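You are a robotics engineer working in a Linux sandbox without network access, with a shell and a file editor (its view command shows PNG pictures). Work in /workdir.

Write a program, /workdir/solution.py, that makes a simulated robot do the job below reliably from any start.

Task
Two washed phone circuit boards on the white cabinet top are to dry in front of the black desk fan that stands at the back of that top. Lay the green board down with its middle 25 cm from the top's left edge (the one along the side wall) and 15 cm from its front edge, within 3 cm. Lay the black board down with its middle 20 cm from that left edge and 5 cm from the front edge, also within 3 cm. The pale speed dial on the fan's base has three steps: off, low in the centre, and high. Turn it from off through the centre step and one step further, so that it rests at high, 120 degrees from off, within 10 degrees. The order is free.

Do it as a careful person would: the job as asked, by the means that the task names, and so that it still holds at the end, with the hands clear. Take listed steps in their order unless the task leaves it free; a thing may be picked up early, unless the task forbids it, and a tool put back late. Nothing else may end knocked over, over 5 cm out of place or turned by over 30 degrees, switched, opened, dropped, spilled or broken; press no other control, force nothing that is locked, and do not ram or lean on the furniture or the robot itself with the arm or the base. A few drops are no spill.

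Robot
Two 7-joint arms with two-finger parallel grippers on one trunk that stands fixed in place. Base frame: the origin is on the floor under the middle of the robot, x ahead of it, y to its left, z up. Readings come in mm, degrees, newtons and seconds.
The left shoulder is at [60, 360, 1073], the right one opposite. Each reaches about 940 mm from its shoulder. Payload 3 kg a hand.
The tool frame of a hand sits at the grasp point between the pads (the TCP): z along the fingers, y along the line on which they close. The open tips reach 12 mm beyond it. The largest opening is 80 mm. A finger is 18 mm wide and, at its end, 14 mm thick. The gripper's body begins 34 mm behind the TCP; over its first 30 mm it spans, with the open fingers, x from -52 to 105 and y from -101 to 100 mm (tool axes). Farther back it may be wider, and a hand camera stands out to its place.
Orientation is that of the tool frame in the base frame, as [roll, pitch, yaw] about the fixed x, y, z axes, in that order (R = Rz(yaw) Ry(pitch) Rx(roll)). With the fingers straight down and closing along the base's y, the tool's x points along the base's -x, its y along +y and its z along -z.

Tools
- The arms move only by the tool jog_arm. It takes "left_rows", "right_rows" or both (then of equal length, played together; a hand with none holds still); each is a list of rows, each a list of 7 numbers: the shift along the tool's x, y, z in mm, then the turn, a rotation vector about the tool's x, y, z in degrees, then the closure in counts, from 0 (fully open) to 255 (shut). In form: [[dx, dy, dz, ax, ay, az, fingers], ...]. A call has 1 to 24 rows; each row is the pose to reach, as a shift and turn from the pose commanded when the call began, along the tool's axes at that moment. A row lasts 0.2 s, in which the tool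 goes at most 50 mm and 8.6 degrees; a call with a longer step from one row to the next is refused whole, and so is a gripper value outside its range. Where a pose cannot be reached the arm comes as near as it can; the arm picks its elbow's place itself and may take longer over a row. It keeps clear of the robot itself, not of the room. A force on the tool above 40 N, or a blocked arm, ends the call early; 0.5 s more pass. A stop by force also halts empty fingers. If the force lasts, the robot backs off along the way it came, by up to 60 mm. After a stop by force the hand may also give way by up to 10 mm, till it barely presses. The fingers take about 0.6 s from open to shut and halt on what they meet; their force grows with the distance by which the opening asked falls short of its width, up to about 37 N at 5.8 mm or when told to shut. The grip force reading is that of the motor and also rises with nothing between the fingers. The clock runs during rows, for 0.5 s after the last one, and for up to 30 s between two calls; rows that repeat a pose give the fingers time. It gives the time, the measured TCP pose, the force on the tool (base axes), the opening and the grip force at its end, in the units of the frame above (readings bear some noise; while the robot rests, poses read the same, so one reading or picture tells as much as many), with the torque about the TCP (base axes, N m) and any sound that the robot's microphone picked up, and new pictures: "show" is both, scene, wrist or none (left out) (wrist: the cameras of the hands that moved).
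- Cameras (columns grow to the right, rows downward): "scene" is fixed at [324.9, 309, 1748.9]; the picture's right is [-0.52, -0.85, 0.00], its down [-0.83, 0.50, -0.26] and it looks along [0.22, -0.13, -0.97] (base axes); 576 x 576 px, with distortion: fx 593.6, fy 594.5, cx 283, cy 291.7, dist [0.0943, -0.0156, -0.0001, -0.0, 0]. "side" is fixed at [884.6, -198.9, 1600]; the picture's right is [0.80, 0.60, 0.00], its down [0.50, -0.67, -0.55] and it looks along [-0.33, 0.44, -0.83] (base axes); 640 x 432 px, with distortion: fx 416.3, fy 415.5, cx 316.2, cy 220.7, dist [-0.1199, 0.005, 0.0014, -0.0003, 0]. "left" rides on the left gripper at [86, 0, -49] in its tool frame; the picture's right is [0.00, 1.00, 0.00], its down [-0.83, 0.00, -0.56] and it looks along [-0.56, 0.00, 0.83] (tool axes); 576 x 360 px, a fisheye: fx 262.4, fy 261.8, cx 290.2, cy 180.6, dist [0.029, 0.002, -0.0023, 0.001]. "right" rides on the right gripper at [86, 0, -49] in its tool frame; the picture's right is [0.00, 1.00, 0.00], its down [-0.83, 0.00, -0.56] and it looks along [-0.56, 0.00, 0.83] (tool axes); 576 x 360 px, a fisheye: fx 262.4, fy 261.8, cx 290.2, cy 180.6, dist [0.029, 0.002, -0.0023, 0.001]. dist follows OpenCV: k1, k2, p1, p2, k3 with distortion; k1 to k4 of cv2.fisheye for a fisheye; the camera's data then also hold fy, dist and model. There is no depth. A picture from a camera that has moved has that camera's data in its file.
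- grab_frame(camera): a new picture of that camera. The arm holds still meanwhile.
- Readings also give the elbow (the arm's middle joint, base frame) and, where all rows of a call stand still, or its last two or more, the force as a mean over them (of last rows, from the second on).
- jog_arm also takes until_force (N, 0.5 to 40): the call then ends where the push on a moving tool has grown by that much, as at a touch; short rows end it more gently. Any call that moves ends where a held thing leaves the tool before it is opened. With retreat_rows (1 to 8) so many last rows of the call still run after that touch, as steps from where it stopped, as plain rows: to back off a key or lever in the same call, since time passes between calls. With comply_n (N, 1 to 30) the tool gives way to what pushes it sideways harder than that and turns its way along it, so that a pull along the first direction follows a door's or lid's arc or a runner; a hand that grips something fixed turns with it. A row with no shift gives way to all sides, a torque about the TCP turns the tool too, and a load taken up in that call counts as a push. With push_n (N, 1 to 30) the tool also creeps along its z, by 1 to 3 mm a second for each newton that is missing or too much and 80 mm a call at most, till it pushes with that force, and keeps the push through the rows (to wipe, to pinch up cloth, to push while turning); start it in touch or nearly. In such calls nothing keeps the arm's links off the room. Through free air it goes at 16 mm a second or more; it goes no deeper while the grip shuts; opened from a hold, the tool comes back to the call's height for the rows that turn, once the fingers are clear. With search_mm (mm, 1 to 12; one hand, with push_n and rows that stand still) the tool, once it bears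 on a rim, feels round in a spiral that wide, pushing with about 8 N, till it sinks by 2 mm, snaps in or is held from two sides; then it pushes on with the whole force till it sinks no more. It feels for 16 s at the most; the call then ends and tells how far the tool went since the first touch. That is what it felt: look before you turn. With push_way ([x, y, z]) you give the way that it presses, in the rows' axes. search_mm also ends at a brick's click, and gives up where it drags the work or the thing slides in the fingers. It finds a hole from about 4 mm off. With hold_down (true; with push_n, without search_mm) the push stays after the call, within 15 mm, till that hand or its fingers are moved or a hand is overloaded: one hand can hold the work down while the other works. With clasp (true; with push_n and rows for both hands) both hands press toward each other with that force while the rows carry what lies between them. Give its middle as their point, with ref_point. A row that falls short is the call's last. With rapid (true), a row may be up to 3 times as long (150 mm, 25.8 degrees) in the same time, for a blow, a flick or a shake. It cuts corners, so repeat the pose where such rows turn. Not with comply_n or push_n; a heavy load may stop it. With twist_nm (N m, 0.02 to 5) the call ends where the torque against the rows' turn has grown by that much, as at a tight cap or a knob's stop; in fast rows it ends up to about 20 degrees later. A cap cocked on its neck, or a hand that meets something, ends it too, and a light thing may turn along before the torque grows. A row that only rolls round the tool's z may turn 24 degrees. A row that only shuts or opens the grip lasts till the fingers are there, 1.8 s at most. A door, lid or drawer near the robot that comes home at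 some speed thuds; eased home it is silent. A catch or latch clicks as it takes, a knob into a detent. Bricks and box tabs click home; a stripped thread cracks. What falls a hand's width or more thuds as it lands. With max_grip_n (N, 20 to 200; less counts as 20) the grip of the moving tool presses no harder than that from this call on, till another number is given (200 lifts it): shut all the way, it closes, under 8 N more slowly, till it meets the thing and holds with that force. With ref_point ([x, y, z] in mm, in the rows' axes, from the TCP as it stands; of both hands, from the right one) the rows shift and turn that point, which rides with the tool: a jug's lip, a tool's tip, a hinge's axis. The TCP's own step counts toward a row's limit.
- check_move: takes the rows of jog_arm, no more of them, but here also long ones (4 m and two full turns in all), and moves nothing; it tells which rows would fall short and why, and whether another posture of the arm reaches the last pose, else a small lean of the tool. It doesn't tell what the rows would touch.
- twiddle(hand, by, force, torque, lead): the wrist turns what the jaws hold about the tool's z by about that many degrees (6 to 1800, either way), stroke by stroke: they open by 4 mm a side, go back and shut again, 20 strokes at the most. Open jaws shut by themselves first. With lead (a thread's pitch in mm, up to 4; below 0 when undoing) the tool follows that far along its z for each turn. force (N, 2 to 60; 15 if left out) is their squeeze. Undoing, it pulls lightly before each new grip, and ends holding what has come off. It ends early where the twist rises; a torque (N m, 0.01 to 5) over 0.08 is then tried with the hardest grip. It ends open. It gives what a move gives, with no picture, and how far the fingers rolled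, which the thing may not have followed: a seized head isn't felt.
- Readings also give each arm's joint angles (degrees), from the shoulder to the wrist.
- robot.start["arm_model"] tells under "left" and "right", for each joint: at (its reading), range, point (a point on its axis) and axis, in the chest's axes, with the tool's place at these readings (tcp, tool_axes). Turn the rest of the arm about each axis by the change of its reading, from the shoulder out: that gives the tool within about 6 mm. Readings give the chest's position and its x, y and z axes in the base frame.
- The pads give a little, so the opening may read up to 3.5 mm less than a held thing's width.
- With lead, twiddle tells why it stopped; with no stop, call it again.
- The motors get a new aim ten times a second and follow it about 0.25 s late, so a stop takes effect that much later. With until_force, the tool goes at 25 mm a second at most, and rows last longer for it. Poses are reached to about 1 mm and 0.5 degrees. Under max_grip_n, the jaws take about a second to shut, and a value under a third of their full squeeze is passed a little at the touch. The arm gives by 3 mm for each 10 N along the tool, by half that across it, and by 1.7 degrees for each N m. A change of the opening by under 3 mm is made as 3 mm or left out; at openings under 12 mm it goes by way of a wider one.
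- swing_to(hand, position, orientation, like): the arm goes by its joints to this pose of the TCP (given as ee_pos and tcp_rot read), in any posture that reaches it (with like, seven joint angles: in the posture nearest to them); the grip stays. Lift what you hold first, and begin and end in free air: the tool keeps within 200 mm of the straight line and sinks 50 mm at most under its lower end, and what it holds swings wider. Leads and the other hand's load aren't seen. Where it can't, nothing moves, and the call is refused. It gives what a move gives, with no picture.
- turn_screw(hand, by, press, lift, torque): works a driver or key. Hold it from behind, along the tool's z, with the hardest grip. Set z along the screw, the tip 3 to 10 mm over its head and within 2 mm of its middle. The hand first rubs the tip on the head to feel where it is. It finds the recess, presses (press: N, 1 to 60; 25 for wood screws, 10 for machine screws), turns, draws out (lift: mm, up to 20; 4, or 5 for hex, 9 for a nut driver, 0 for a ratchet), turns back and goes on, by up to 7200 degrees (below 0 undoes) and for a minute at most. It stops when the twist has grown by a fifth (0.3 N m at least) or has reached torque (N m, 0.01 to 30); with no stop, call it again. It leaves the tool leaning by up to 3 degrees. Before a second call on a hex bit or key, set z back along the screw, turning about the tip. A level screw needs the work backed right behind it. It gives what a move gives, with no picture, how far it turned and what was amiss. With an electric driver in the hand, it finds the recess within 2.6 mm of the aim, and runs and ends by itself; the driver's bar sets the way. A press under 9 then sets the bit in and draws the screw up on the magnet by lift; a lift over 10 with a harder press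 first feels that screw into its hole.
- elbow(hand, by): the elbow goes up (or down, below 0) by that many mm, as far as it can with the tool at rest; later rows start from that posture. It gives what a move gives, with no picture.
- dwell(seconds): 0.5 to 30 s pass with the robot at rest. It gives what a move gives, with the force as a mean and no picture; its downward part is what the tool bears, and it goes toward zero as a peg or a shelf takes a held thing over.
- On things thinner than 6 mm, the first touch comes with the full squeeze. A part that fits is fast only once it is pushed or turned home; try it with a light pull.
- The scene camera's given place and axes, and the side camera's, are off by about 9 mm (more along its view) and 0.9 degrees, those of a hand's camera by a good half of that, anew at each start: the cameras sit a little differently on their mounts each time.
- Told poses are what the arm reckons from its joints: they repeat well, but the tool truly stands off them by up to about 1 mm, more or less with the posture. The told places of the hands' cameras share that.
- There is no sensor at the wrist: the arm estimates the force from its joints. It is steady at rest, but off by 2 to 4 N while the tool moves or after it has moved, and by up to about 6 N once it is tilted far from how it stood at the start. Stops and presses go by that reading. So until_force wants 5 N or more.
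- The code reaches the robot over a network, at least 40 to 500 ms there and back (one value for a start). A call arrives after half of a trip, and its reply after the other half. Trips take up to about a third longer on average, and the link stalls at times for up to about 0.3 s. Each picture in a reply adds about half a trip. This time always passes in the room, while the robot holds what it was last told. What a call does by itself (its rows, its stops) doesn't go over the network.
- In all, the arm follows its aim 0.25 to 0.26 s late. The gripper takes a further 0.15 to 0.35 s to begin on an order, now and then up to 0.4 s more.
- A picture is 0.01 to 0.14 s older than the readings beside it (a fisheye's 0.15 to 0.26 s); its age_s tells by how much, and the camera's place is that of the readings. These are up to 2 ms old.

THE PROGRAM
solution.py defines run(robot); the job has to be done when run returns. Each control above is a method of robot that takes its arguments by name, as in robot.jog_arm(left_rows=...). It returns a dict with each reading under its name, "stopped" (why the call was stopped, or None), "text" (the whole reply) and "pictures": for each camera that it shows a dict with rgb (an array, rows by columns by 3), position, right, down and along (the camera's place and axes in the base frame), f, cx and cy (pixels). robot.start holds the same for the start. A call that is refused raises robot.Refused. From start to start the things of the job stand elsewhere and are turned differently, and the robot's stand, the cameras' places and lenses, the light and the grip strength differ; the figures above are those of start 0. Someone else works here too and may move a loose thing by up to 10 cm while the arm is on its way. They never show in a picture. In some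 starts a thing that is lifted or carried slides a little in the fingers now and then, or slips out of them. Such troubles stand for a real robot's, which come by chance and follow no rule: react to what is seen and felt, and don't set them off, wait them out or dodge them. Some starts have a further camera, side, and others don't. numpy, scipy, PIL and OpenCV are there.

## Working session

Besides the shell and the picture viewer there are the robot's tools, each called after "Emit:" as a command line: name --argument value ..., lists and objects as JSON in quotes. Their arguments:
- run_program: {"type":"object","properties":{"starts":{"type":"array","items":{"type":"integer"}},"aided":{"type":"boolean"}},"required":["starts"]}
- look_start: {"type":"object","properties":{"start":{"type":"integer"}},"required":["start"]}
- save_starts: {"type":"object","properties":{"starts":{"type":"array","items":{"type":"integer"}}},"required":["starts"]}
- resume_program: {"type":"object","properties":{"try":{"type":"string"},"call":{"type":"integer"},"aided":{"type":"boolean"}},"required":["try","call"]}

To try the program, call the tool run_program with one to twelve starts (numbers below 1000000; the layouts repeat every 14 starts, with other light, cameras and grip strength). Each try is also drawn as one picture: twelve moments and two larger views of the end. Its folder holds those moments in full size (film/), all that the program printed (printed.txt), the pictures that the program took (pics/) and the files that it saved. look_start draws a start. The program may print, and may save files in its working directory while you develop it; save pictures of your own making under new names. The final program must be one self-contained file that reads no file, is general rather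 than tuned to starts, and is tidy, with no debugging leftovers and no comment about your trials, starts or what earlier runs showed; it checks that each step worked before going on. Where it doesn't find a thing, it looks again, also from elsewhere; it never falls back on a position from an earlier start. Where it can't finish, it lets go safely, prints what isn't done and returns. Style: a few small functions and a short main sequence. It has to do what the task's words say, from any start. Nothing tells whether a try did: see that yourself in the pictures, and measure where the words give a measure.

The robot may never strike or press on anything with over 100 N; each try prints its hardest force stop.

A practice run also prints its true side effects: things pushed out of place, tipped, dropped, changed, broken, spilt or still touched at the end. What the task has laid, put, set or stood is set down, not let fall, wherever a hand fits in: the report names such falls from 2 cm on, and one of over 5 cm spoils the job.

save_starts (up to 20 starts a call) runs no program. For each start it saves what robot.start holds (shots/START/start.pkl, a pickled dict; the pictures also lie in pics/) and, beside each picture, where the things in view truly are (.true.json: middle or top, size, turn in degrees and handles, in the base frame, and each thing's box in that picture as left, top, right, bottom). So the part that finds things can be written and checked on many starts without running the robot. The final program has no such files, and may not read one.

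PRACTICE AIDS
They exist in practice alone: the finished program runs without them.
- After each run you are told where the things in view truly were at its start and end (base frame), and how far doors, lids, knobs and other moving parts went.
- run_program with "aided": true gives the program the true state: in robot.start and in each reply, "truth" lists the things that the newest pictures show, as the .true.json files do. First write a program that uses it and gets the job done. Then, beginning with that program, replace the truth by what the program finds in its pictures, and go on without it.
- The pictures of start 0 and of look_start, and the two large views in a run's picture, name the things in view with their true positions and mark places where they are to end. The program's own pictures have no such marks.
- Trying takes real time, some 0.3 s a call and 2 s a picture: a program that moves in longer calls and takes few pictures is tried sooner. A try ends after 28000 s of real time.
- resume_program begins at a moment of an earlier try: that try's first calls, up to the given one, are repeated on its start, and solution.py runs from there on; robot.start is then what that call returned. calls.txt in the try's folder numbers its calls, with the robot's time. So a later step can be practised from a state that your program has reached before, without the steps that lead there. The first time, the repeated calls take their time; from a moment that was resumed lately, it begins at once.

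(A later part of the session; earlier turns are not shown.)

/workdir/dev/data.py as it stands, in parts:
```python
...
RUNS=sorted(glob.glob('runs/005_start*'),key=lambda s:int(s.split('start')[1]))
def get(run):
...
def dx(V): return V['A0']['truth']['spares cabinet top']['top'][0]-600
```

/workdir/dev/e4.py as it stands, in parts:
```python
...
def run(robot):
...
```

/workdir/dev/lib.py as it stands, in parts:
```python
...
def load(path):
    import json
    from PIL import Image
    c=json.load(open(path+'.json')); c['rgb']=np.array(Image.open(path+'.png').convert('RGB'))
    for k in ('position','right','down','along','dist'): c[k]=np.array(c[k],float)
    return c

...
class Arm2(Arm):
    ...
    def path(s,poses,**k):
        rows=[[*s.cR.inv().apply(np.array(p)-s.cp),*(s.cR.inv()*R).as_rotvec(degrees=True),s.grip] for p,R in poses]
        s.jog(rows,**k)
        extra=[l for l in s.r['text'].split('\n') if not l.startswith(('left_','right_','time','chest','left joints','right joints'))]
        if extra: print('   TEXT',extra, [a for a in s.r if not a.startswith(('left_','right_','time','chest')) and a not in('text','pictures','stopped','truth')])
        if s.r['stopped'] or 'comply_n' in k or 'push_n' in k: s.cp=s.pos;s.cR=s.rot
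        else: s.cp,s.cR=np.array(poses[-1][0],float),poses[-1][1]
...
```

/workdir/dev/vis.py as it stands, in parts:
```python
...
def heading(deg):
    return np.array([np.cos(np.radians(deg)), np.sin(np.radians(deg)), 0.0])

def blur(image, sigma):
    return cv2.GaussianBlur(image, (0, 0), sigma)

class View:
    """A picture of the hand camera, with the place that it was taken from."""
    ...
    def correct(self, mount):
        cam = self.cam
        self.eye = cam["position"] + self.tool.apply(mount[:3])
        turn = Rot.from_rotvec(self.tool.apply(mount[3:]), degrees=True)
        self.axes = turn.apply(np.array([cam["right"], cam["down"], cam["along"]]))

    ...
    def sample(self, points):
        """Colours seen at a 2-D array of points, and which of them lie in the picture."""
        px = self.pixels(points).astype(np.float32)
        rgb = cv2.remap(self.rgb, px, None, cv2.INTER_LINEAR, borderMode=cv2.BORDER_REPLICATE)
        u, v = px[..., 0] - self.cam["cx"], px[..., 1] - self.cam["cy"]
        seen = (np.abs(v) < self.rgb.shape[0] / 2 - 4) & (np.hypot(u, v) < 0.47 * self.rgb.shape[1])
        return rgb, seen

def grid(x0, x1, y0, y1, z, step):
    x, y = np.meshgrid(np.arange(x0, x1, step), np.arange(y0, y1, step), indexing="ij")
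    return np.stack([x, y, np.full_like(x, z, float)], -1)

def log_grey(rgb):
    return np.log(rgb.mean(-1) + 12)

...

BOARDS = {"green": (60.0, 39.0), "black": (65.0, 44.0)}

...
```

```bash
cd /workdir; cat dev/lib.py; cat dev/data.py; cat dev/t_b.py; cat dev/t_cal.py; cat dev/e3.py
```

```text
import numpy as np, cv2
from scipy.spatial.transform import Rotation as Rot

def project(cam, P):
    P=np.asarray(P,float)
    q=(P-np.asarray(cam['position']))@np.array([cam['right'],cam['down'],cam['along']]).T
    k=cam['dist']
    if cam['model']=='fisheye':
        r=np.hypot(q[...,0],q[...,1])+1e-9; t=np.arctan2(r,q[...,2])
        s=t*(1+k[0]*t**2+k[1]*t**4+k[2]*t**6+k[3]*t**8)/r
        x,y=q[...,0]*s,q[...,1]*s
    else:
        a,b=q[...,0]/q[...,2],q[...,1]/q[...,2]; r2=a*a+b*b
        s=1+k[0]*r2+k[1]*r2**2+k[4]*r2**3
        x=a*s+2*k[2]*a*b+k[3]*(r2+2*a*a); y=b*s+k[2]*(r2+2*b*b)+2*k[3]*a*b
    return np.stack([cam['f']*x+cam['cx'],cam['fy']*y+cam['cy']],-1)

def rays(cam,px):
    px=np.asarray(px,float).reshape(-1,1,2)
    K=np.array([[cam['f'],0,cam['cx']],[0,cam['fy'],cam['cy']],[0,0,1]])
    if cam['model']=='fisheye': n=cv2.fisheye.undistortPoints(px,K,np.array(cam['dist'],float))
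    else: n=cv2.undistortPoints(px,K,np.array(cam['dist'],float))
    n=n.reshape(-1,2); d=np.c_[n,np.ones(len(n))]@np.array([cam['right'],cam['down'],cam['along']])
    return d/np.linalg.norm(d,axis=1,keepdims=True)

def load(path):
    import json
    from PIL import Image
    c=json.load(open(path+'.json')); c['rgb']=np.array(Image.open(path+'.png').convert('RGB'))
    for k in ('position','right','down','along','dist'): c[k]=np.array(c[k],float)
    return c

def hand_rot(az,tilt=0):
    """fingers lean toward azimuth az by tilt; camera on the near/low side"""
    return (Rot.from_euler('z',az,degrees=True)*Rot.from_euler('y',180-tilt,degrees=True))

class Arm:
    def __init__(s,robot,hand):
        s.robot=robot;s.hand=hand;s.r=robot.start;s.grip=0
    @property
    def pos(s): return np.array(s.r[s.hand+'_ee_pos'],float)
    @property
    def rot(s): return Rot.from_euler('xyz',s.r[s.hand+'_tcp_rot'],degrees=True)
    def jog(s,rows,**k):
        s.r=s.robot.jog_arm(**{s.hand+'_rows':[[float(v) for v in r] for r in rows]},**k)
        if s.r['stopped']: print('STOP',s.r['stopped'])
        return s.r
    def move(s,p=None,R=None,grip=None,step=35,turn=7,**k):
        p=s.pos if p is None else np.array(p,float); R=s.rot if R is None else R
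        if grip is not None: s.grip=grip
        while True:
            d=s.rot.inv().apply(p-s.pos); w=(s.rot.inv()*R).as_rotvec(degrees=True)
            n=max(1,int(np.ceil(max(np.linalg.norm(d)/step,np.linalg.norm(w)/turn))))
            rows=[[*(d*i/n),*(w*i/n),s.grip] for i in range(1,min(n,24)+1)]
            s.jog(rows,**(k if n<=24 else {a:b for a,b in k.items() if a!='show'}))
            if n<=24 or s.r['stopped']: return s.r
    def say(s,tag=''):
        h=s.hand;r=s.r
        print(tag,'t',r['time'],'pos',r[h+'_ee_pos'],'rot',r[h+'_tcp_rot'],'F',r[h+'_contact_force'],'T',r[h+'_torque'],'op',r[h+'_opening'],'gf',r[h+'_grip_force'],'q',r[h+'_joint angles'],'el',r[h+'_elbow'])

class Arm2(Arm):
    """tracks the commanded pose"""
    def __init__(s,robot,hand):
        super().__init__(robot,hand); s.cp=s.pos; s.cR=s.rot
    def path(s,poses,**k):
        rows=[[*s.cR.inv().apply(np.array(p)-s.cp),*(s.cR.inv()*R).as_rotvec(degrees=True),s.grip] for p,R in poses]
        s.jog(rows,**k)
        extra=[l for l in s.r['text'].split('\n') if not l.startswith(('left_','right_','time','chest','left joints','right joints'))]
        if extra: print('   TEXT',extra, [a for a in s.r if not a.startswith(('left_','right_','time','chest')) and a not in('text','pictures','stopped','truth')])
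        if s.r['stopped'] or 'comply_n' in k or 'push_n' in k: s.cp=s.pos;s.cR=s.rot
        else: s.cp,s.cR=np.array(poses[-1][0],float),poses[-1][1]
    def move(s,p=None,R=None,grip=None,step=35,turn=7,hold=0,**k):
        p=s.cp if p is None else np.array(p,float); R=s.cR if R is None else R
        if grip is not None: s.grip=grip
        w=(s.cR.inv()*R).as_rotvec(degrees=True)
        n=max(1,int(np.ceil(max(np.linalg.norm(p-s.cp)/step,np.linalg.norm(w)/turn))))
        P=[(s.cp+(p-s.cp)*i/n,s.cR*Rot.from_rotvec(w*i/n,degrees=True)) for i in range(1,n+1)]+[(p,R)]*hold
        for i in range(0,len(P),24):
            s.path(P[i:i+24],**k)
            if s.r['stopped']: break
    def say(s,tag=''):
        h=s.hand;r=s.r
        print(tag,'t',r['time'],'pos',r[h+'_ee_pos'],'err',(s.pos-s.cp).round(1),(s.rot*s.cR.inv()).as_rotvec(degrees=True).round(1),'F',r[h+'_contact_force'],'op',r[h+'_opening'],'gf',r[h+'_grip_force'],'q',np.round(r[h+'_joint angles']).astype(int))
def thing(r,name):
    for t in r['truth']:
        if name in t['name']: return t
import sys,glob,json; sys.path.insert(0,'dev')
from lib import load
import numpy as np
from scipy.spatial.transform import Rotation as Rot
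RUNS=sorted(glob.glob('runs/005_start*'),key=lambda s:int(s.split('start')[1]))
def get(run):
    J=json.load(open(glob.glob(run+'/**/log.json',recursive=True)[0]))
    fs=sorted(glob.glob(run+'/pics/*_left.png'))[1:]
    assert len(fs)==len(J['log'])
    V={}
    for f,l in zip(fs,J['log']):
        c=load(f[:-4]);c['tcp']=np.array(l['pos']);c['tool']=Rot.from_euler('xyz',l['rot'],degrees=True);c['opening']=l['op']
        c['truth']={t['name']:t for t in J['start']};c['truth'].update({t['name']:t for t in l['truth']});V[l['tag']]=c
    return V
def dx(V): return V['A0']['truth']['spares cabinet top']['top'][0]-600
import sys,time,pickle; sys.path.insert(0,'dev')
from data import *; from vis import *
np.set_printoptions(precision=2,suppress=True,linewidth=200)
cal=pickle.load(open('dev/cal.pkl','rb'));rows=[]
for k,r in enumerate(RUNS):
    V=get(r);d=dx(V);m,z=cal[r]
    for tag in ('A2','B1','B2','C0','C1','C2','G0','Hg','Hb','Lb','Ub'):
        v=View(V[tag],V[tag]['tool']);v.correct(m);t=time.time()
        F=find_boards(v,(430+d,820+d,-150,530),z-1);t=time.time()-t
        T={n:V[tag]['truth']['water-damaged %s board'%n] for n in BOARDS};hit=set()
        for f in F:
            n=min(T,key=lambda n:np.hypot(*(f['xy']-T[n]['centre'][:2])));e=f['xy']-T[n]['centre'][:2]
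            f.update(run=r,tag=tag,name=n if np.hypot(*e)<8 else None,err=e,derr=(f['deg']-T[n]['yaw']+90)%180-90);rows.append(f);hit.add(f['name'])
        for n in T:
            if n not in hit: rows.append(dict(run=r,tag=tag,name='miss '+n))
print(t)
pickle.dump(rows,open('dev/rows.pkl','wb'))
for tag in ('A2','B1','B2','C0','C1','C2','G0','Hg','Hb','Lb','Ub'):
    for n in BOARDS:
        R=[f for f in rows if f['tag']==tag and f['name']==n]
        if not R: continue
        S=np.array([f['size'] for f in R])
        print(tag,n,len(R),'err',np.abs([f['err'] for f in R]).max(0),'deg %.1f'%np.abs([f['derr'] for f in R]).max(),'size',S.min(0),S.max(0),'edge %.2f s0 %.2f'%(min(f['edge'].min() for f in R),min(f['s0'] for f in R)))
Fp=sorted([f for f in rows if f['name'] is None],key=lambda f:-f['edge'].min());print(len(Fp))
for f in Fp[:8]: print(f['run'][-7:],f['tag'],f['xy'],f['size'],f['edge'],round(f['s0'],2))
import sys,time,pickle; sys.path.insert(0,'dev')
from data import *; from vis import *
np.set_printoptions(precision=2,suppress=True,linewidth=200)
out={}
for k,r in enumerate(RUNS):
    V=get(r);d=dx(V)
    P=stereo([View(V[t],V[t]['tool']) for t in ('A2','A1','A3')])
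    h,e=np.histogram(P[:,2],np.arange(600,1000,2));z=e[np.argmax(np.convolve(h,np.hanning(13),'same'))]+1
    vs=[View(V[t],V[t]['tool']) for t in ('B1','A2','B3','C0','C1','C2')]
    t=time.time();m,z2,n,g=calibrate(vs,(410+d,800+d,-30,330),z)
    # error of mapping the true board centre through C0 vs C2
    print(r[-7:],z,m,round(z2,1),n,round(g,2),round(time.time()-t,1));out[r]=(m,z2)
pickle.dump(out,open('dev/cal.pkl','wb'))
def run(robot):
    L=Arm2(robot,'left');R=Arm2(robot,'right')
    R.move([380,-100,1130]); R.move([330,-330,1130])
    L.move([370,350,1120],hand_rot(0)); L.move([480,200,1100],show='both')
    dx=thing(robot.start,'cabinet top')['top'][0]-600
    for name,goal in (('green board',(600+dx,280)),('black board',(500+dx,330))):
        b=thing(robot.start,name); az=(b['yaw']+90)%180-90
        c=np.array(b['centre'],float)
        L.move([c[0],c[1],900],hand_rot(az),grip=30,show='wrist'); L.say('over')
        L.move([c[0],c[1],822],show='wrist'); L.say('low')
        L.move([c[0],c[1],805],step=2,until_force=6); L.say('touch')
        L.move(L.pos+[0,0,1.0],hold=2); L.say('backoff')
        L.move(grip=255,max_grip_n=20,show='wrist'); L.say('shut'); print(thing(L.r,name))
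        L.move(L.cp+[0,0,25],step=10,show='wrist'); L.say('lift'); print(thing(L.r,name))
        L.move([*goal,L.cp[2]],hand_rot(50),step=25,show='both'); L.say('carry'); print(thing(L.r,name))
        L.move([*goal,818],step=10)
        L.move([*goal,805],step=2,until_force=6); L.say('touch')
        L.move(grip=30,show='wrist'); L.say('open'); print(thing(L.r,name))
        L.move([*goal,900],show='wrist'); L.say('up'); print(thing(L.r,name))
    K=np.array(thing(robot.start,'speed dial')['centre'],float);K[2]=855
    def at(az,back=0,up=0): return K-back*np.array([np.cos(np.radians(az)),np.sin(np.radians(az)),0])+[0,0,up]
    tilt=45
    L.move(at(50,130,80),hand_rot(50,tilt),grip=80,show='both'); L.say('pre')
    L.move(at(50,60),show='wrist'); L.say('pre2')
    L.move(at(50,3),until_force=8,show='wrist'); L.say('in')
    for k in range(4):
        L.path([(at(a,3),hand_rot(a,tilt)) for a in np.linspace(50 if k==0 else 37,67,9)[1:]]); L.say('az67')
        L.move(grip=255,show='wrist'); L.say('shut'); print(thing(L.r,'speed dial')['now'])
        L.path([(at(a,3),hand_rot(a,tilt)) for a in np.linspace(67,37,9)[1:]],show='wrist'); L.say('az37'); print(thing(L.r,'speed dial')['now'],thing(L.r,'speed dial')['centre'])
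        L.move(grip=80,show='wrist'); L.say('open'); print(thing(L.r,'speed dial')['now'],thing(L.r,'speed dial')['centre'])
    L.move(at(50,3),hand_rot(50,tilt),turn=4)
    L.move(at(50,70)); L.move(at(50,130,80),show='both')
```

View /workdir/start0/pics/000_scene.png

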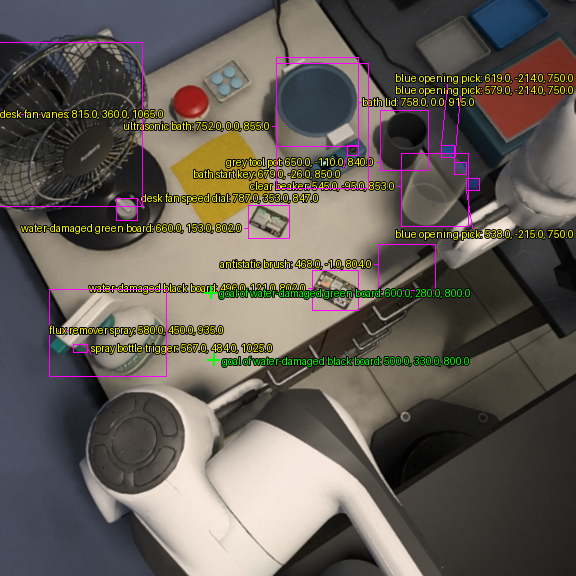

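```bash
cd /workdir; cat dev/e4.py; cat dev/mont.py; ls runs/005_start0/pics | head -40; python3 - <<'E'
import glob,subprocess
fs=sorted(glob.glob('runs/005_start0/pics/*_left.png'))[1:]
print(len(fs))
subprocess.run(['python3','dev/mont.py','/tmp/m.png','4','0.7']+fs)
E
```

```text
import json
def run(robot):
    L=Arm2(robot,'left');R=Arm2(robot,'right');log=[]
    def shot(tag,p,az=0,tilt=0,**k):
        L.move(p,hand_rot(az,tilt),show='wrist',hold=1,**k)
        log.append(dict(tag=tag,pos=L.r['left_ee_pos'],rot=L.r['left_tcp_rot'],op=L.r['left_opening'],truth=L.r['truth']))
        json.dump(dict(start=robot.start['truth'],log=log),open('log.json','w'))
    R.move([350,-330,1130])
    L.move([370,330,1120],hand_rot(0))
    for i,(x,y) in enumerate(((450,220),(450,160),(510,160),(510,220))): shot('A%d'%i,[x,y,1100])
    dx=thing(robot.start,'cabinet top')['top'][0]-600
    for i,(x,y) in enumerate(((570,200),(570,140),(630,140),(630,200))): shot('B%d'%i,[x+dx,y,1100])
    u=lambda a:np.array([np.cos(np.radians(a)),np.sin(np.radians(a)),0])
    C=np.array([580+dx,130,0.])
    for i,(az,z,b) in enumerate(((70,1000,60),(0,960,40),(-80,1000,60))): shot('C%d'%i,C-b*u(az)+[0,0,z],az)
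    K=np.array([787+dx,353,0.])
    shot('D0',K-150*u(40)+[0,0,1030],40)
    shot('D1',K-140*u(45)+[0,0,950],45)
    shot('D2',K-110*u(50)+[0,0,930],50,20)
    shot('G0',[500+dx,260,930],30)
    for name in ('green board','black board'):
        b=thing(robot.start,name); az=(b['yaw']+110)%180-110
        c=np.array(b['centre'],float)
        shot('H'+name[0],[c[0],c[1],910],az,grip=50)
        if name[0]=='b': shot('L'+name[0],[c[0],c[1],826],az); shot('U'+name[0],[c[0],c[1],910],az)
import sys
from PIL import Image
out,cols,scale=sys.argv[1],int(sys.argv[2]),float(sys.argv[3])
ims=[Image.open(f).convert('RGB') for f in sys.argv[4:]]
ims=[i.resize((int(i.width*scale),int(i.height*scale)),Image.BICUBIC) for i in ims]
w=max(i.width for i in ims);h=max(i.height for i in ims)
M=Image.new('RGB',(w*cols,h*((len(ims)+cols-1)//cols)))
for k,i in enumerate(ims): M.paste(i,(k%cols*w,k//cols*h))
M.save(out)
000_left.json
000_left.png
000_right.json
000_right.png
000_scene.json
000_scene.png
000_side.json
000_side.png
003_left.json
003_left.png
005_left.json
005_left.png
006_left.json
006_left.png
007_left.json
007_left.png
008_left.json
008_left.png
010_left.json
010_left.png
011_left.json
011_left.png
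012_left.json
012_left.png
013_left.json
013_left.png
015_left.json
015_left.png
016_left.json
016_left.png
018_left.json
018_left.png
019_left.json
019_left.png
021_left.json
021_left.png
022_left.json
022_left.png
023_left.json
023_left.png
19
```

View /tmp/m.png

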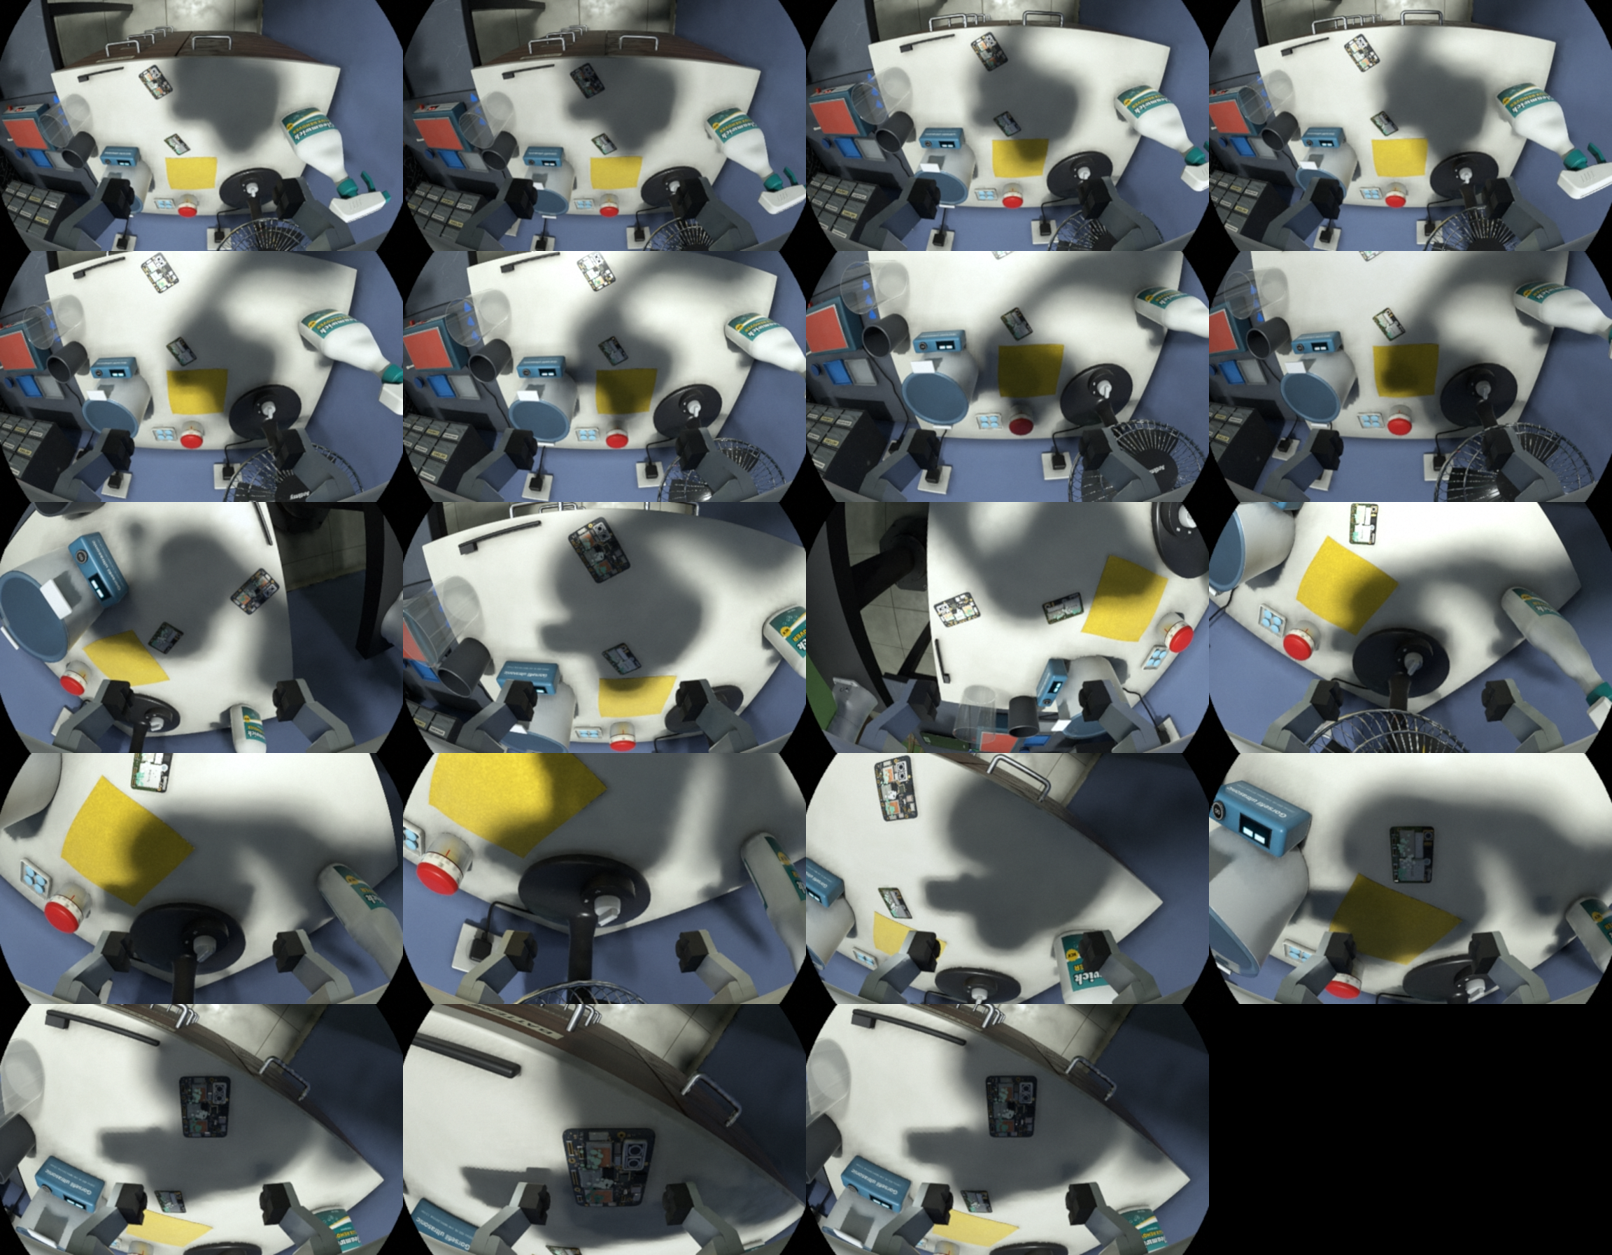

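```bash
cd /workdir; python3 - <<'E'
s=open('dev/vis.py').read()
i=s.index('BOARDS = ')
s=s[:i]+'''BOARDS = {"green": (61.5, 39.7), "black": (66.5, 45.5)}

def outline(x, y, deg, length, width):
    """Points on the four sides of a rectangle and their outward normals."""
    t, one = np.linspace(-0.4, 0.4, 14), np.full(14, 0.5)
    unit = np.array([[t, one], [t, -one], [one, t], [-one, t]]).transpose(0, 2, 1)
    axes = np.array([heading(deg)[:2], heading(deg + 90)[:2]])
    return [x, y] + unit * [length, width] @ axes, np.trunc(2 * unit) @ axes

def find_boards(view, box, z):
    plane = grid(*box, z, 1.0)
    rgb, seen = view.sample(plane)
    slope = np.stack(np.gradient(blur(log_grey(rgb), 1.1)), -1) * seen[..., None]
    steep = np.linalg.norm(slope, axis=-1, keepdims=True)
    way, soft = slope / np.hypot(steep, 0.025), slope / np.hypot(steep, 0.25)

    def sides(p, field):
        points, normals = outline(*p)
        at = [map_coordinates(field[..., k], points.transpose(2, 0, 1), order=1) for k in (0, 1)]
        return (np.stack(at, -1) * normals).sum(-1).mean(1)

    found = []
    for name, size in BOARDS.items():
        votes = []
        for deg in range(0, 180, 4):
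            points, normals = outline(45, 45, deg, *size)
            kernel = np.zeros((91, 91, 2), np.float32)
            kernel[tuple(np.rint(points).astype(int).T)] = normals.transpose(1, 0, 2) / 56
            votes.append(sum(cv2.filter2D(way[..., k], -1, kernel[..., k], borderType=cv2.BORDER_CONSTANT) for k in (0, 1)))
        score, turn = np.max(votes, 0), 4 * np.argmax(votes, 0)
        for _ in range(3):
            if score.max()<0.45: break
            i, j = np.unravel_index(score.argmax(), score.shape)
            start = np.array([i, j, turn[i, j], *size], float);s0=score.max()
            cv2.circle(score, (int(j), int(i)), 30, 0, -1)
            p = minimize(lambda p: -sides(p, soft).mean(), start, method="Nelder-Mead",
                         options=dict(initial_simplex=start + np.r_[np.zeros((1, 5)), np.diag([1, 1, 2, 1, 1])], xatol=0.05, fatol=1e-4)).x
            inside = grid(-0.5, 0.5, -0.5, 0.5, 0, 0.025)[..., :2] * p[3:] @ np.array([heading(p[2])[:2], heading(p[2] + 90)[:2]]) + p[:2]
            found.append(dict(tpl=name,xy=plane[0, 0, :2] + p[:2], deg=p[2], size=p[3:], edge=sides(p, way), s0=s0,
                              patch=cv2.remap(rgb, inside[..., ::-1].astype(np.float32), None, cv2.INTER_LINEAR),
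                              white=cv2.remap(rgb, outline(*p[:3],*(p[3:]+12))[0][..., ::-1].astype(np.float32), None, cv2.INTER_LINEAR)))
    return found
'''
open('dev/vis.py','w').write(s)
E
cat > dev/t_b.py <<'E'
import sys,time,pickle; sys.path.insert(0,'dev')
from data import *; from vis import *
from multiprocessing import Pool
cv2.setNumThreads(1)
np.set_printoptions(precision=2,suppress=True,linewidth=200)
cal=pickle.load(open('dev/cal.pkl','rb'))
TAGS=('A2','A3','B0','B1','B2','C0','C1','C2','G0','Hg','Hb','Lb','Ub')
def one(r):
    V=get(r);d=dx(V);m,z=cal[r];rows=[]
    for tag in TAGS:
        v=View(V[tag],V[tag]['tool']);v.correct(m)
        F=find_boards(v,(430+d,820+d,-150,530),z-1)
        T={n:V[tag]['truth']['water-damaged %s board'%n] for n in BOARDS}
        for f in F:
            n=min(T,key=lambda n:np.hypot(*(f['xy']-T[n]['centre'][:2])));e=f['xy']-T[n]['centre'][:2]
            f.update(run=r,tag=tag,name=n if np.hypot(*e)<15 else None,err=e,derr=(f['deg']-T[n]['yaw']+90)%180-90);rows.append(f)
    return rows
rows=sum(Pool().map(one,RUNS),[])
pickle.dump(rows,open('dev/rows.pkl','wb'))
for n in BOARDS:
  for tag in TAGS:
        R=[f for f in rows if f['tag']==tag and f['name']==n and f['tpl']==n]
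        if not R: continue
        S=np.array([f['size'] for f in R])
        print(tag,n,len(R),'err',np.abs([f['err'] for f in R]).max(0),'deg %.1f'%np.abs([f['derr'] for f in R]).max(),'size',S.min(0),S.max(0),'edge %.2f s0 %.2f'%(min(f['edge'].min() for f in R),min(f['s0'] for f in R)))
Fp=sorted([f for f in rows if f['name']!=f['tpl'] and np.abs(f['size']-BOARDS[f['tpl']]).max()<3.5],key=lambda f:-f['edge'].min());print(len(Fp))
for f in Fp[:12]: print(f['run'][-7:],f['tag'],f['tpl'],f['name'],f['xy'],f['size'],f['edge'],round(f['s0'],2))
E
nproc; time python3 dev/t_b.py
```

```text
2
A2 green 12 err [1.96 1.25] deg 1.0 size [61.42 38.12] [62.44 40.21] edge 0.89 s0 0.96
A3 green 12 err [2.22 2.27] deg 1.1 size [60.96 37.87] [62.23 39.67] edge 0.93 s0 0.97
B0 green 12 err [2.44 1.3 ] deg 0.7 size [61.21 38.74] [62.21 39.94] edge 0.94 s0 0.97
B1 green 12 err [1.63 1.91] deg 0.5 size [61.51 39.  ] [62.33 40.25] edge 0.95 s0 0.97
B2 green 12 err [2.64 2.29] deg 0.6 size [61.14 38.95] [62.11 40.29] edge 0.94 s0 0.96
C0 green 12 err [1.66 2.32] deg 0.8 size [61.09 39.14] [62.64 40.03] edge 0.97 s0 0.98
C1 green 12 err [2.42 1.55] deg 0.6 size [61.69 39.53] [63.52 40.56] edge 0.84 s0 0.93
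C2 green 12 err [1.63 1.95] deg 0.8 size [61.72 39.51] [62.53 40.65] edge 0.95 s0 0.97
G0 green 12 err [3.23 2.01] deg 0.7 size [60.77 38.82] [62.38 40.05] edge 0.97 s0 0.98
Hg green 12 err [3.31 1.69] deg 0.6 size [61.95 40.16] [63.04 41.04] edge 0.93 s0 0.82
Hb green 12 err [2.81 2.25] deg 0.9 size [61.38 39.54] [63.48 41.01] edge 0.52 s0 0.85
Lb green 6 err [12.76  3.1 ] deg 88.8 size [61.46 38.66] [65.57 42.78] edge 0.06 s0 0.57
Ub green 12 err [2.5  1.66] deg 0.6 size [61.71 39.4 ] [63.29 41.38] edge 0.43 s0 0.82
A2 black 12 err [2.81 2.05] deg 1.2 size [66.49 45.28] [67.28 46.03] edge 0.94 s0 0.96
A3 black 12 err [2.58 1.71] deg 1.1 size [66.53 44.91] [67.37 46.14] edge 0.94 s0 0.94
B0 black 12 err [3.31 2.27] deg 1.0 size [66.38 45.69] [67.7  46.45] edge 0.77 s0 0.90
B1 black 12 err [2.37 2.96] deg 1.1 size [66.94 45.69] [67.78 46.4 ] edge 0.50 s0 0.76
B2 black 7 err [8.49 2.67] deg 1.0 size [53.53 45.59] [67.81 46.41] edge 0.07 s0 0.65
C0 black 12 err [2.3  2.63] deg 1.1 size [67.06 45.57] [68.12 46.98] edge 0.91 s0 0.90
C1 black 12 err [2.41 2.84] deg 0.7 size [66.9  45.72] [67.67 46.31] edge 0.97 s0 0.96
C2 black 12 err [2.19 2.93] deg 1.2 size [67.2  45.82] [67.97 46.78] edge 0.87 s0 0.88
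G0 black 12 err [2.64 2.57] deg 1.0 size [66.32 45.61] [67.28 46.24] edge 0.81 s0 0.95
Hg black 7 err [2.98 2.26] deg 0.5 size [66.96 45.59] [68.78 47.47] edge 0.62 s0 0.69
Hb black 12 err [1.91 3.57] deg 1.1 size [67.52 46.09] [68.89 46.56] edge 0.81 s0 0.83
Lb black 11 err [11.55 10.54] deg 88.9 size [64.49 40.04] [70.13 47.91] edge 0.07 s0 0.67
Ub black 12 err [1.74 3.16] deg 1.0 size [67.4  45.82] [68.49 46.72] edge 0.90 s0 0.83
251
start11 C0 green None [782.55   2.5 ] [61.01 36.9 ] [0.84 0.99 0.93 0.98] 0.92
_start7 Lb black green [651.46 170.87] [63.58 42.72] [0.99 0.82 0.99 0.97] 0.89
start13 C0 green None [776.5   1. ] [60.   37.01] [0.79 0.99 0.94 0.97] 0.91
start13 Ub green None [760.58  43.24] [64.35 41.34] [0.84 0.98 0.9  0.78] 0.87
_start0 Hb green None [752.12 108.27] [58.82 38.5 ] [0.78 0.98 0.91 0.76] 0.87
start13 Hb green None [760.13  43.97] [64.34 41.75] [0.86 0.97 0.9  0.74] 0.87
_start0 Ub green None [752.93 108.49] [58.89 38.8 ] [0.79 0.98 0.91 0.74] 0.87
_start1 C0 green None [779.21   4.19] [60.07 36.58] [0.71 0.99 0.89 0.97] 0.89
_start7 Ub green None [748.99   1.14] [62.03 38.39] [0.99 0.9  0.71 0.72] 0.85
_start7 Hb green None [750.18   1.02] [62.29 38.18] [0.99 0.87 0.7  0.72] 0.84
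_start9 C1 green None [723.69 161.97] [61.46 37.89] [0.92 0.83 0.7  0.73] 0.79
_start4 C0 green None [834.43  -0.35] [61.31 39.13] [0.7  0.98 0.89 0.94] 0.88
real	2m43.215s
user	5m9.077s
sys	0m11.713s
```

```bash
cd /workdir; python3 - <<'E'
import pickle,numpy as np
np.set_printoptions(precision=1,suppress=True,linewidth=200)
rows=pickle.load(open('dev/rows.pkl','rb'));cal=pickle.load(open('dev/cal.pkl','rb'))
for r in cal:
    for n in ('green','black'):
        R=[f for f in rows if f['run']==r and f['name']==n and f['tpl']==n and f['tag'] in('A2','B1','C0','C1','C2','H'+n[0])]
        print(r[-7:],n,round(cal[r][1]),*[f['err'] for f in R])
for f in rows:
    if f['tag']=='Lb' and f['tpl']=='black' and f['name']=='black': print(f['run'][-7:],f['err'],round(f['derr'],1),f['size'],np.round(f['edge']*100),round(f['s0'],2))
E
```

```text
_start0 green 803 [ 1.2 -0.4] [ 0.8 -0.6] [ 0.9 -0.4] [ 1.3 -0.8] [ 0.9 -0.8] [ 1.3 -1. ]
_start0 black 803 [0.8 0.1] [0.8 0.3] [0.4 0.5] [0.6 0. ] [0.5 0.1] [1.  0.3]
_start1 green 806 [-0.   0.2] [-0.3 -0.1] [-0.1 -0.2] [0.6 0.7] [-0.2 -0.2] [-1.3  0.3]
_start1 black 806 [-0.6 -0.2] [-0.8 -0.5] [-1. -0.] [-0.7 -0.5] [-1.1 -1. ] [-0.9 -1. ]
_start2 green 800 [-1.3 -0.2] [-1.6 -0.4] [-1.3 -0.2] [-1.6 -0.1] [-1.6 -0.7] [-3.3 -0.7]
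_start2 black 800 [ 0.9 -0.1] [0.7 0.1] [0.9 0.4] [ 0.7 -0.2] [ 0.8 -0.3] [-1.1 -0.9]
_start4 green 810 [0.9 0.5] [0.6 0.5] [0.7 0.6] [1.8 0.5] [0.6 0.5] [0.5 0.2]
_start4 black 810 [ 0.6 -0.6] [-0.  -0.6] [ 0.1 -0.8] [ 0.9 -0.5] [-0.1 -0.7] [ 0.8 -0.9]
_start6 green 794 [ 1.3 -0.8] [ 1.4 -1.2] [ 1.6 -1.1] [ 2.  -0.6] [ 1.6 -1.6] [ 0.5 -0.6]
_start6 black 794 [0.7 1.1] [0.7 0.6] [0.8 1. ] [0.5 0.7] [0.6 0.2] [0.9 0.3]
_start7 green 801 [ 2. -1.] [ 1.6 -1.9] [ 1.3 -2.3] [ 2.2 -1.1] [ 1.6 -1.9] [-0.1 -1.7]
_start7 black 801 [ 1.8 -2. ] [ 1.2 -3. ] [ 1.3 -2.6] [ 1.7 -2.8] [ 0.9 -2.9] [ 1.7 -3.6]
_start8 green 793 [1.9 1.2] [1.6 1.3] [1.7 1.2] [2.  1.6] [1.5 1.2] [1.8 1.3]
_start8 black 793 [2.8 0.6] [2.4 0.7] [2.3 1.3] [2.4 0.6] [2.2 0.5] [1.7 0.3]
_start9 green 798 [ 0.4 -0.5] [ 0.  -0.6] [ 0. -1.] [ 0.6 -0.5] [ 0. -1.] [-0.5 -1. ]
_start9 black 798 [ 0.6 -1.3] [ 0.4 -1.4] [ 0.2 -1.2] [ 0.5 -1.4] [ 0.1 -1.7] [ 1. -2.]
start10 green 804 [0.9 0.8] [0.7 0.7] [0.9 0.4] [1.3 1. ] [0.5 0.5] [ 0.1 -0.1]
start10 black 804 [-0.2  0.2] [-0.7 -0.2] [-0.7  0. ] [-0.3  0.1] [-0.7 -0.5] [-0.7  0.4]
start11 green 805 [ 1.9 -0. ] [0.5 0. ] [1.  0.7] [1. 0.] [1. 0.] [-1.5 -1.5]
start11 black 805 [ 0.3 -0.5] [-0.7 -0.5] [-0.6 -0.1] [-0.5 -0.5] [-0.7 -0.6] [-1.9 -2. ]
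start13 green 805 [-0.7 -0.3] [-1.1 -0.4] [-1.3 -0.6] [-1.1 -0.2] [-1.1 -0.3] [-0.6 -0.8]
start13 black 805 [-0.3  0.4] [-0.6  0.3] [-0.9  1.3] [-0.4  0.1] [-0.8 -0.1] [-0.3 -0. ]
start17 green 800 [ 1.9 -0.5] [ 1.6 -0.5] [ 1.4 -1. ] [2.4 0. ] [ 1.6 -0.6] [1.6 1.5]
start17 black 800 [ 1.4 -0.8] [ 1.2 -0.7] [ 1.3 -0.8] [ 2.  -0.6] [ 1.1 -1.2] [ 1.2 -1.6]
_start0 [1.4 0.5] -0.4 [68.9 46.9] [99. 95. 64. 97.] 0.83
_start1 [-9.  10.5] 88.9 [66.7 46.4] [91. 56. 20. 99.] 0.67
_start4 [ 1.6 -0.3] 0.6 [69.9 47.3] [99. 98. 89. 99.] 0.68
_start6 [-0.9 -0.5] -0.1 [65.1 47. ] [99. 96.  7. 99.] 0.73
_start7 [-0.8 -3.3] 0.1 [64.5 47.2] [99. 95. 99. 35.] 0.73
_start8 [0.9 0.3] 0.0 [68.6 47. ] [96. 99. 98. 97.] 0.88
_start9 [ 1.2 -2. ] 0.3 [68.7 46.6] [98. 98. 94. 98.] 0.84
start10 [-0.2  1.7] 0.4 [70.  47.9] [98. 99. 93. 99.] 0.7
start11 [-1.5 -0.8] 1.0 [70.1 47.9] [99. 96. 99. 96.] 0.72
start13 [11.6 -4.1] 88.0 [66.9 40. ] [65. 15. 97. 95.] 0.71
start17 [-0.1 -0.4] -0.4 [64.6 47.4] [99. 97. 99. 33.] 0.79
```

```bash
cd /workdir; python3 - <<'E'
import sys;sys.path.insert(0,'dev')
from data import *
from PIL import Image
ims=[get(r)['Lb']['rgb'] for r in RUNS]
M=np.vstack([np.hstack(ims[i:i+4]) for i in (0,4,8)])
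Image.fromarray(M).resize((1600,750)).save('/tmp/m.png')
E
```

```text
(no output)
```

View /tmp/m.png

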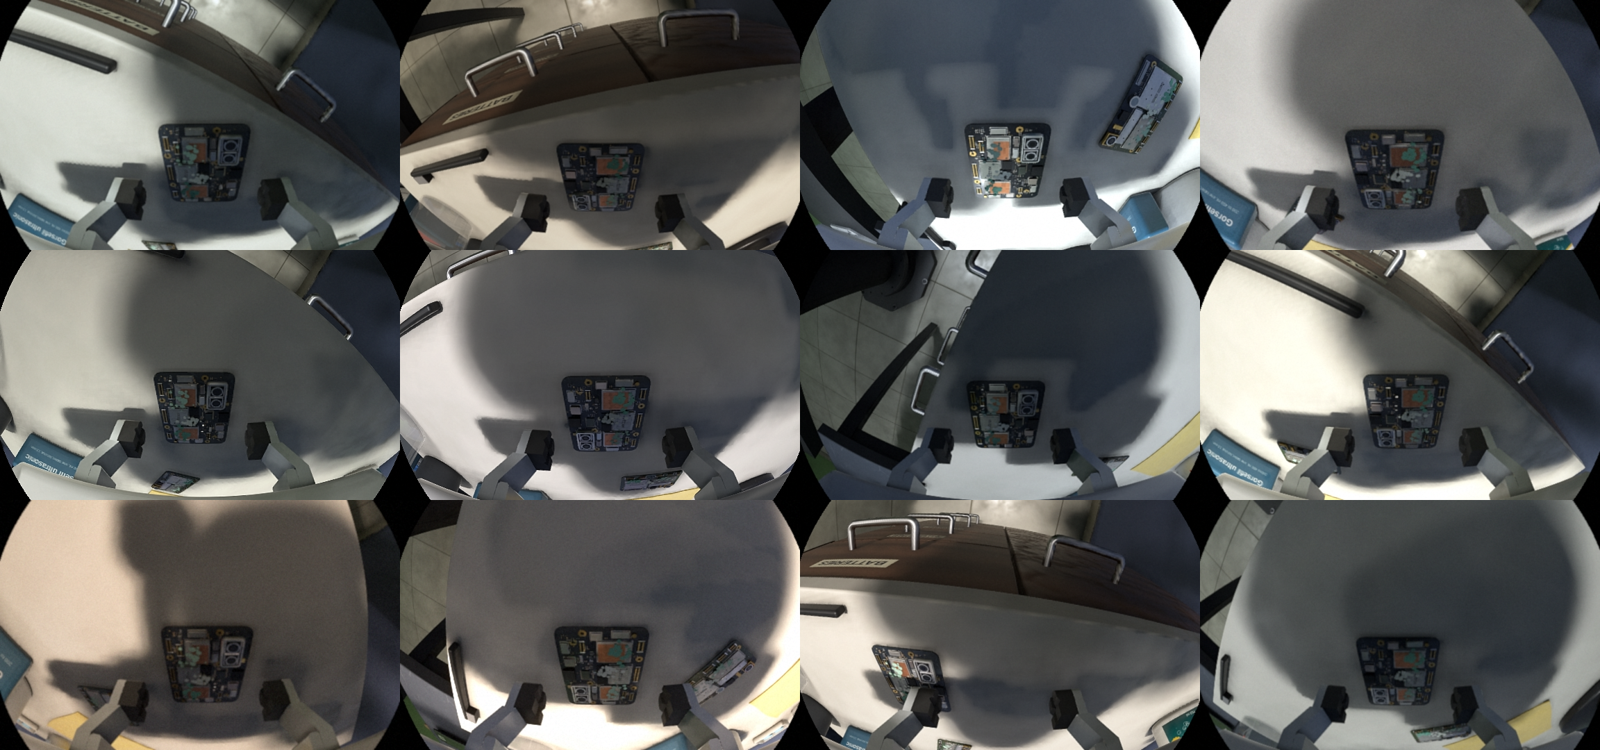

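```bash
cd /workdir; python3 - <<'E'
import sys,pickle;sys.path.insert(0,'dev')
from data import *; from vis import *
from PIL import Image
cal=pickle.load(open('dev/cal.pkl','rb'))
rows=[]
for tag in ('A3','B3','D0','D1','D2'):
    row=[]
    for r in RUNS[:10]:
        V=get(r);d=dx(V);m,z=cal[r];v=View(V[tag],V[tag]['tool']);v.correct(m)
        rgb,_=v.sample(grid(787+d-48,787+d+48,353-48,353+48,z-3+48,0.6))
        im=np.clip(rgb*1.3,0,255).astype(np.uint8).copy(); cv2.circle(im,(80,80),1,(255,0,0),-1)
        row.append(im)
    rows.append(np.hstack(row))
Image.fromarray(np.vstack(rows)).save('/tmp/m.png')
E
```

```text
(no output)
```

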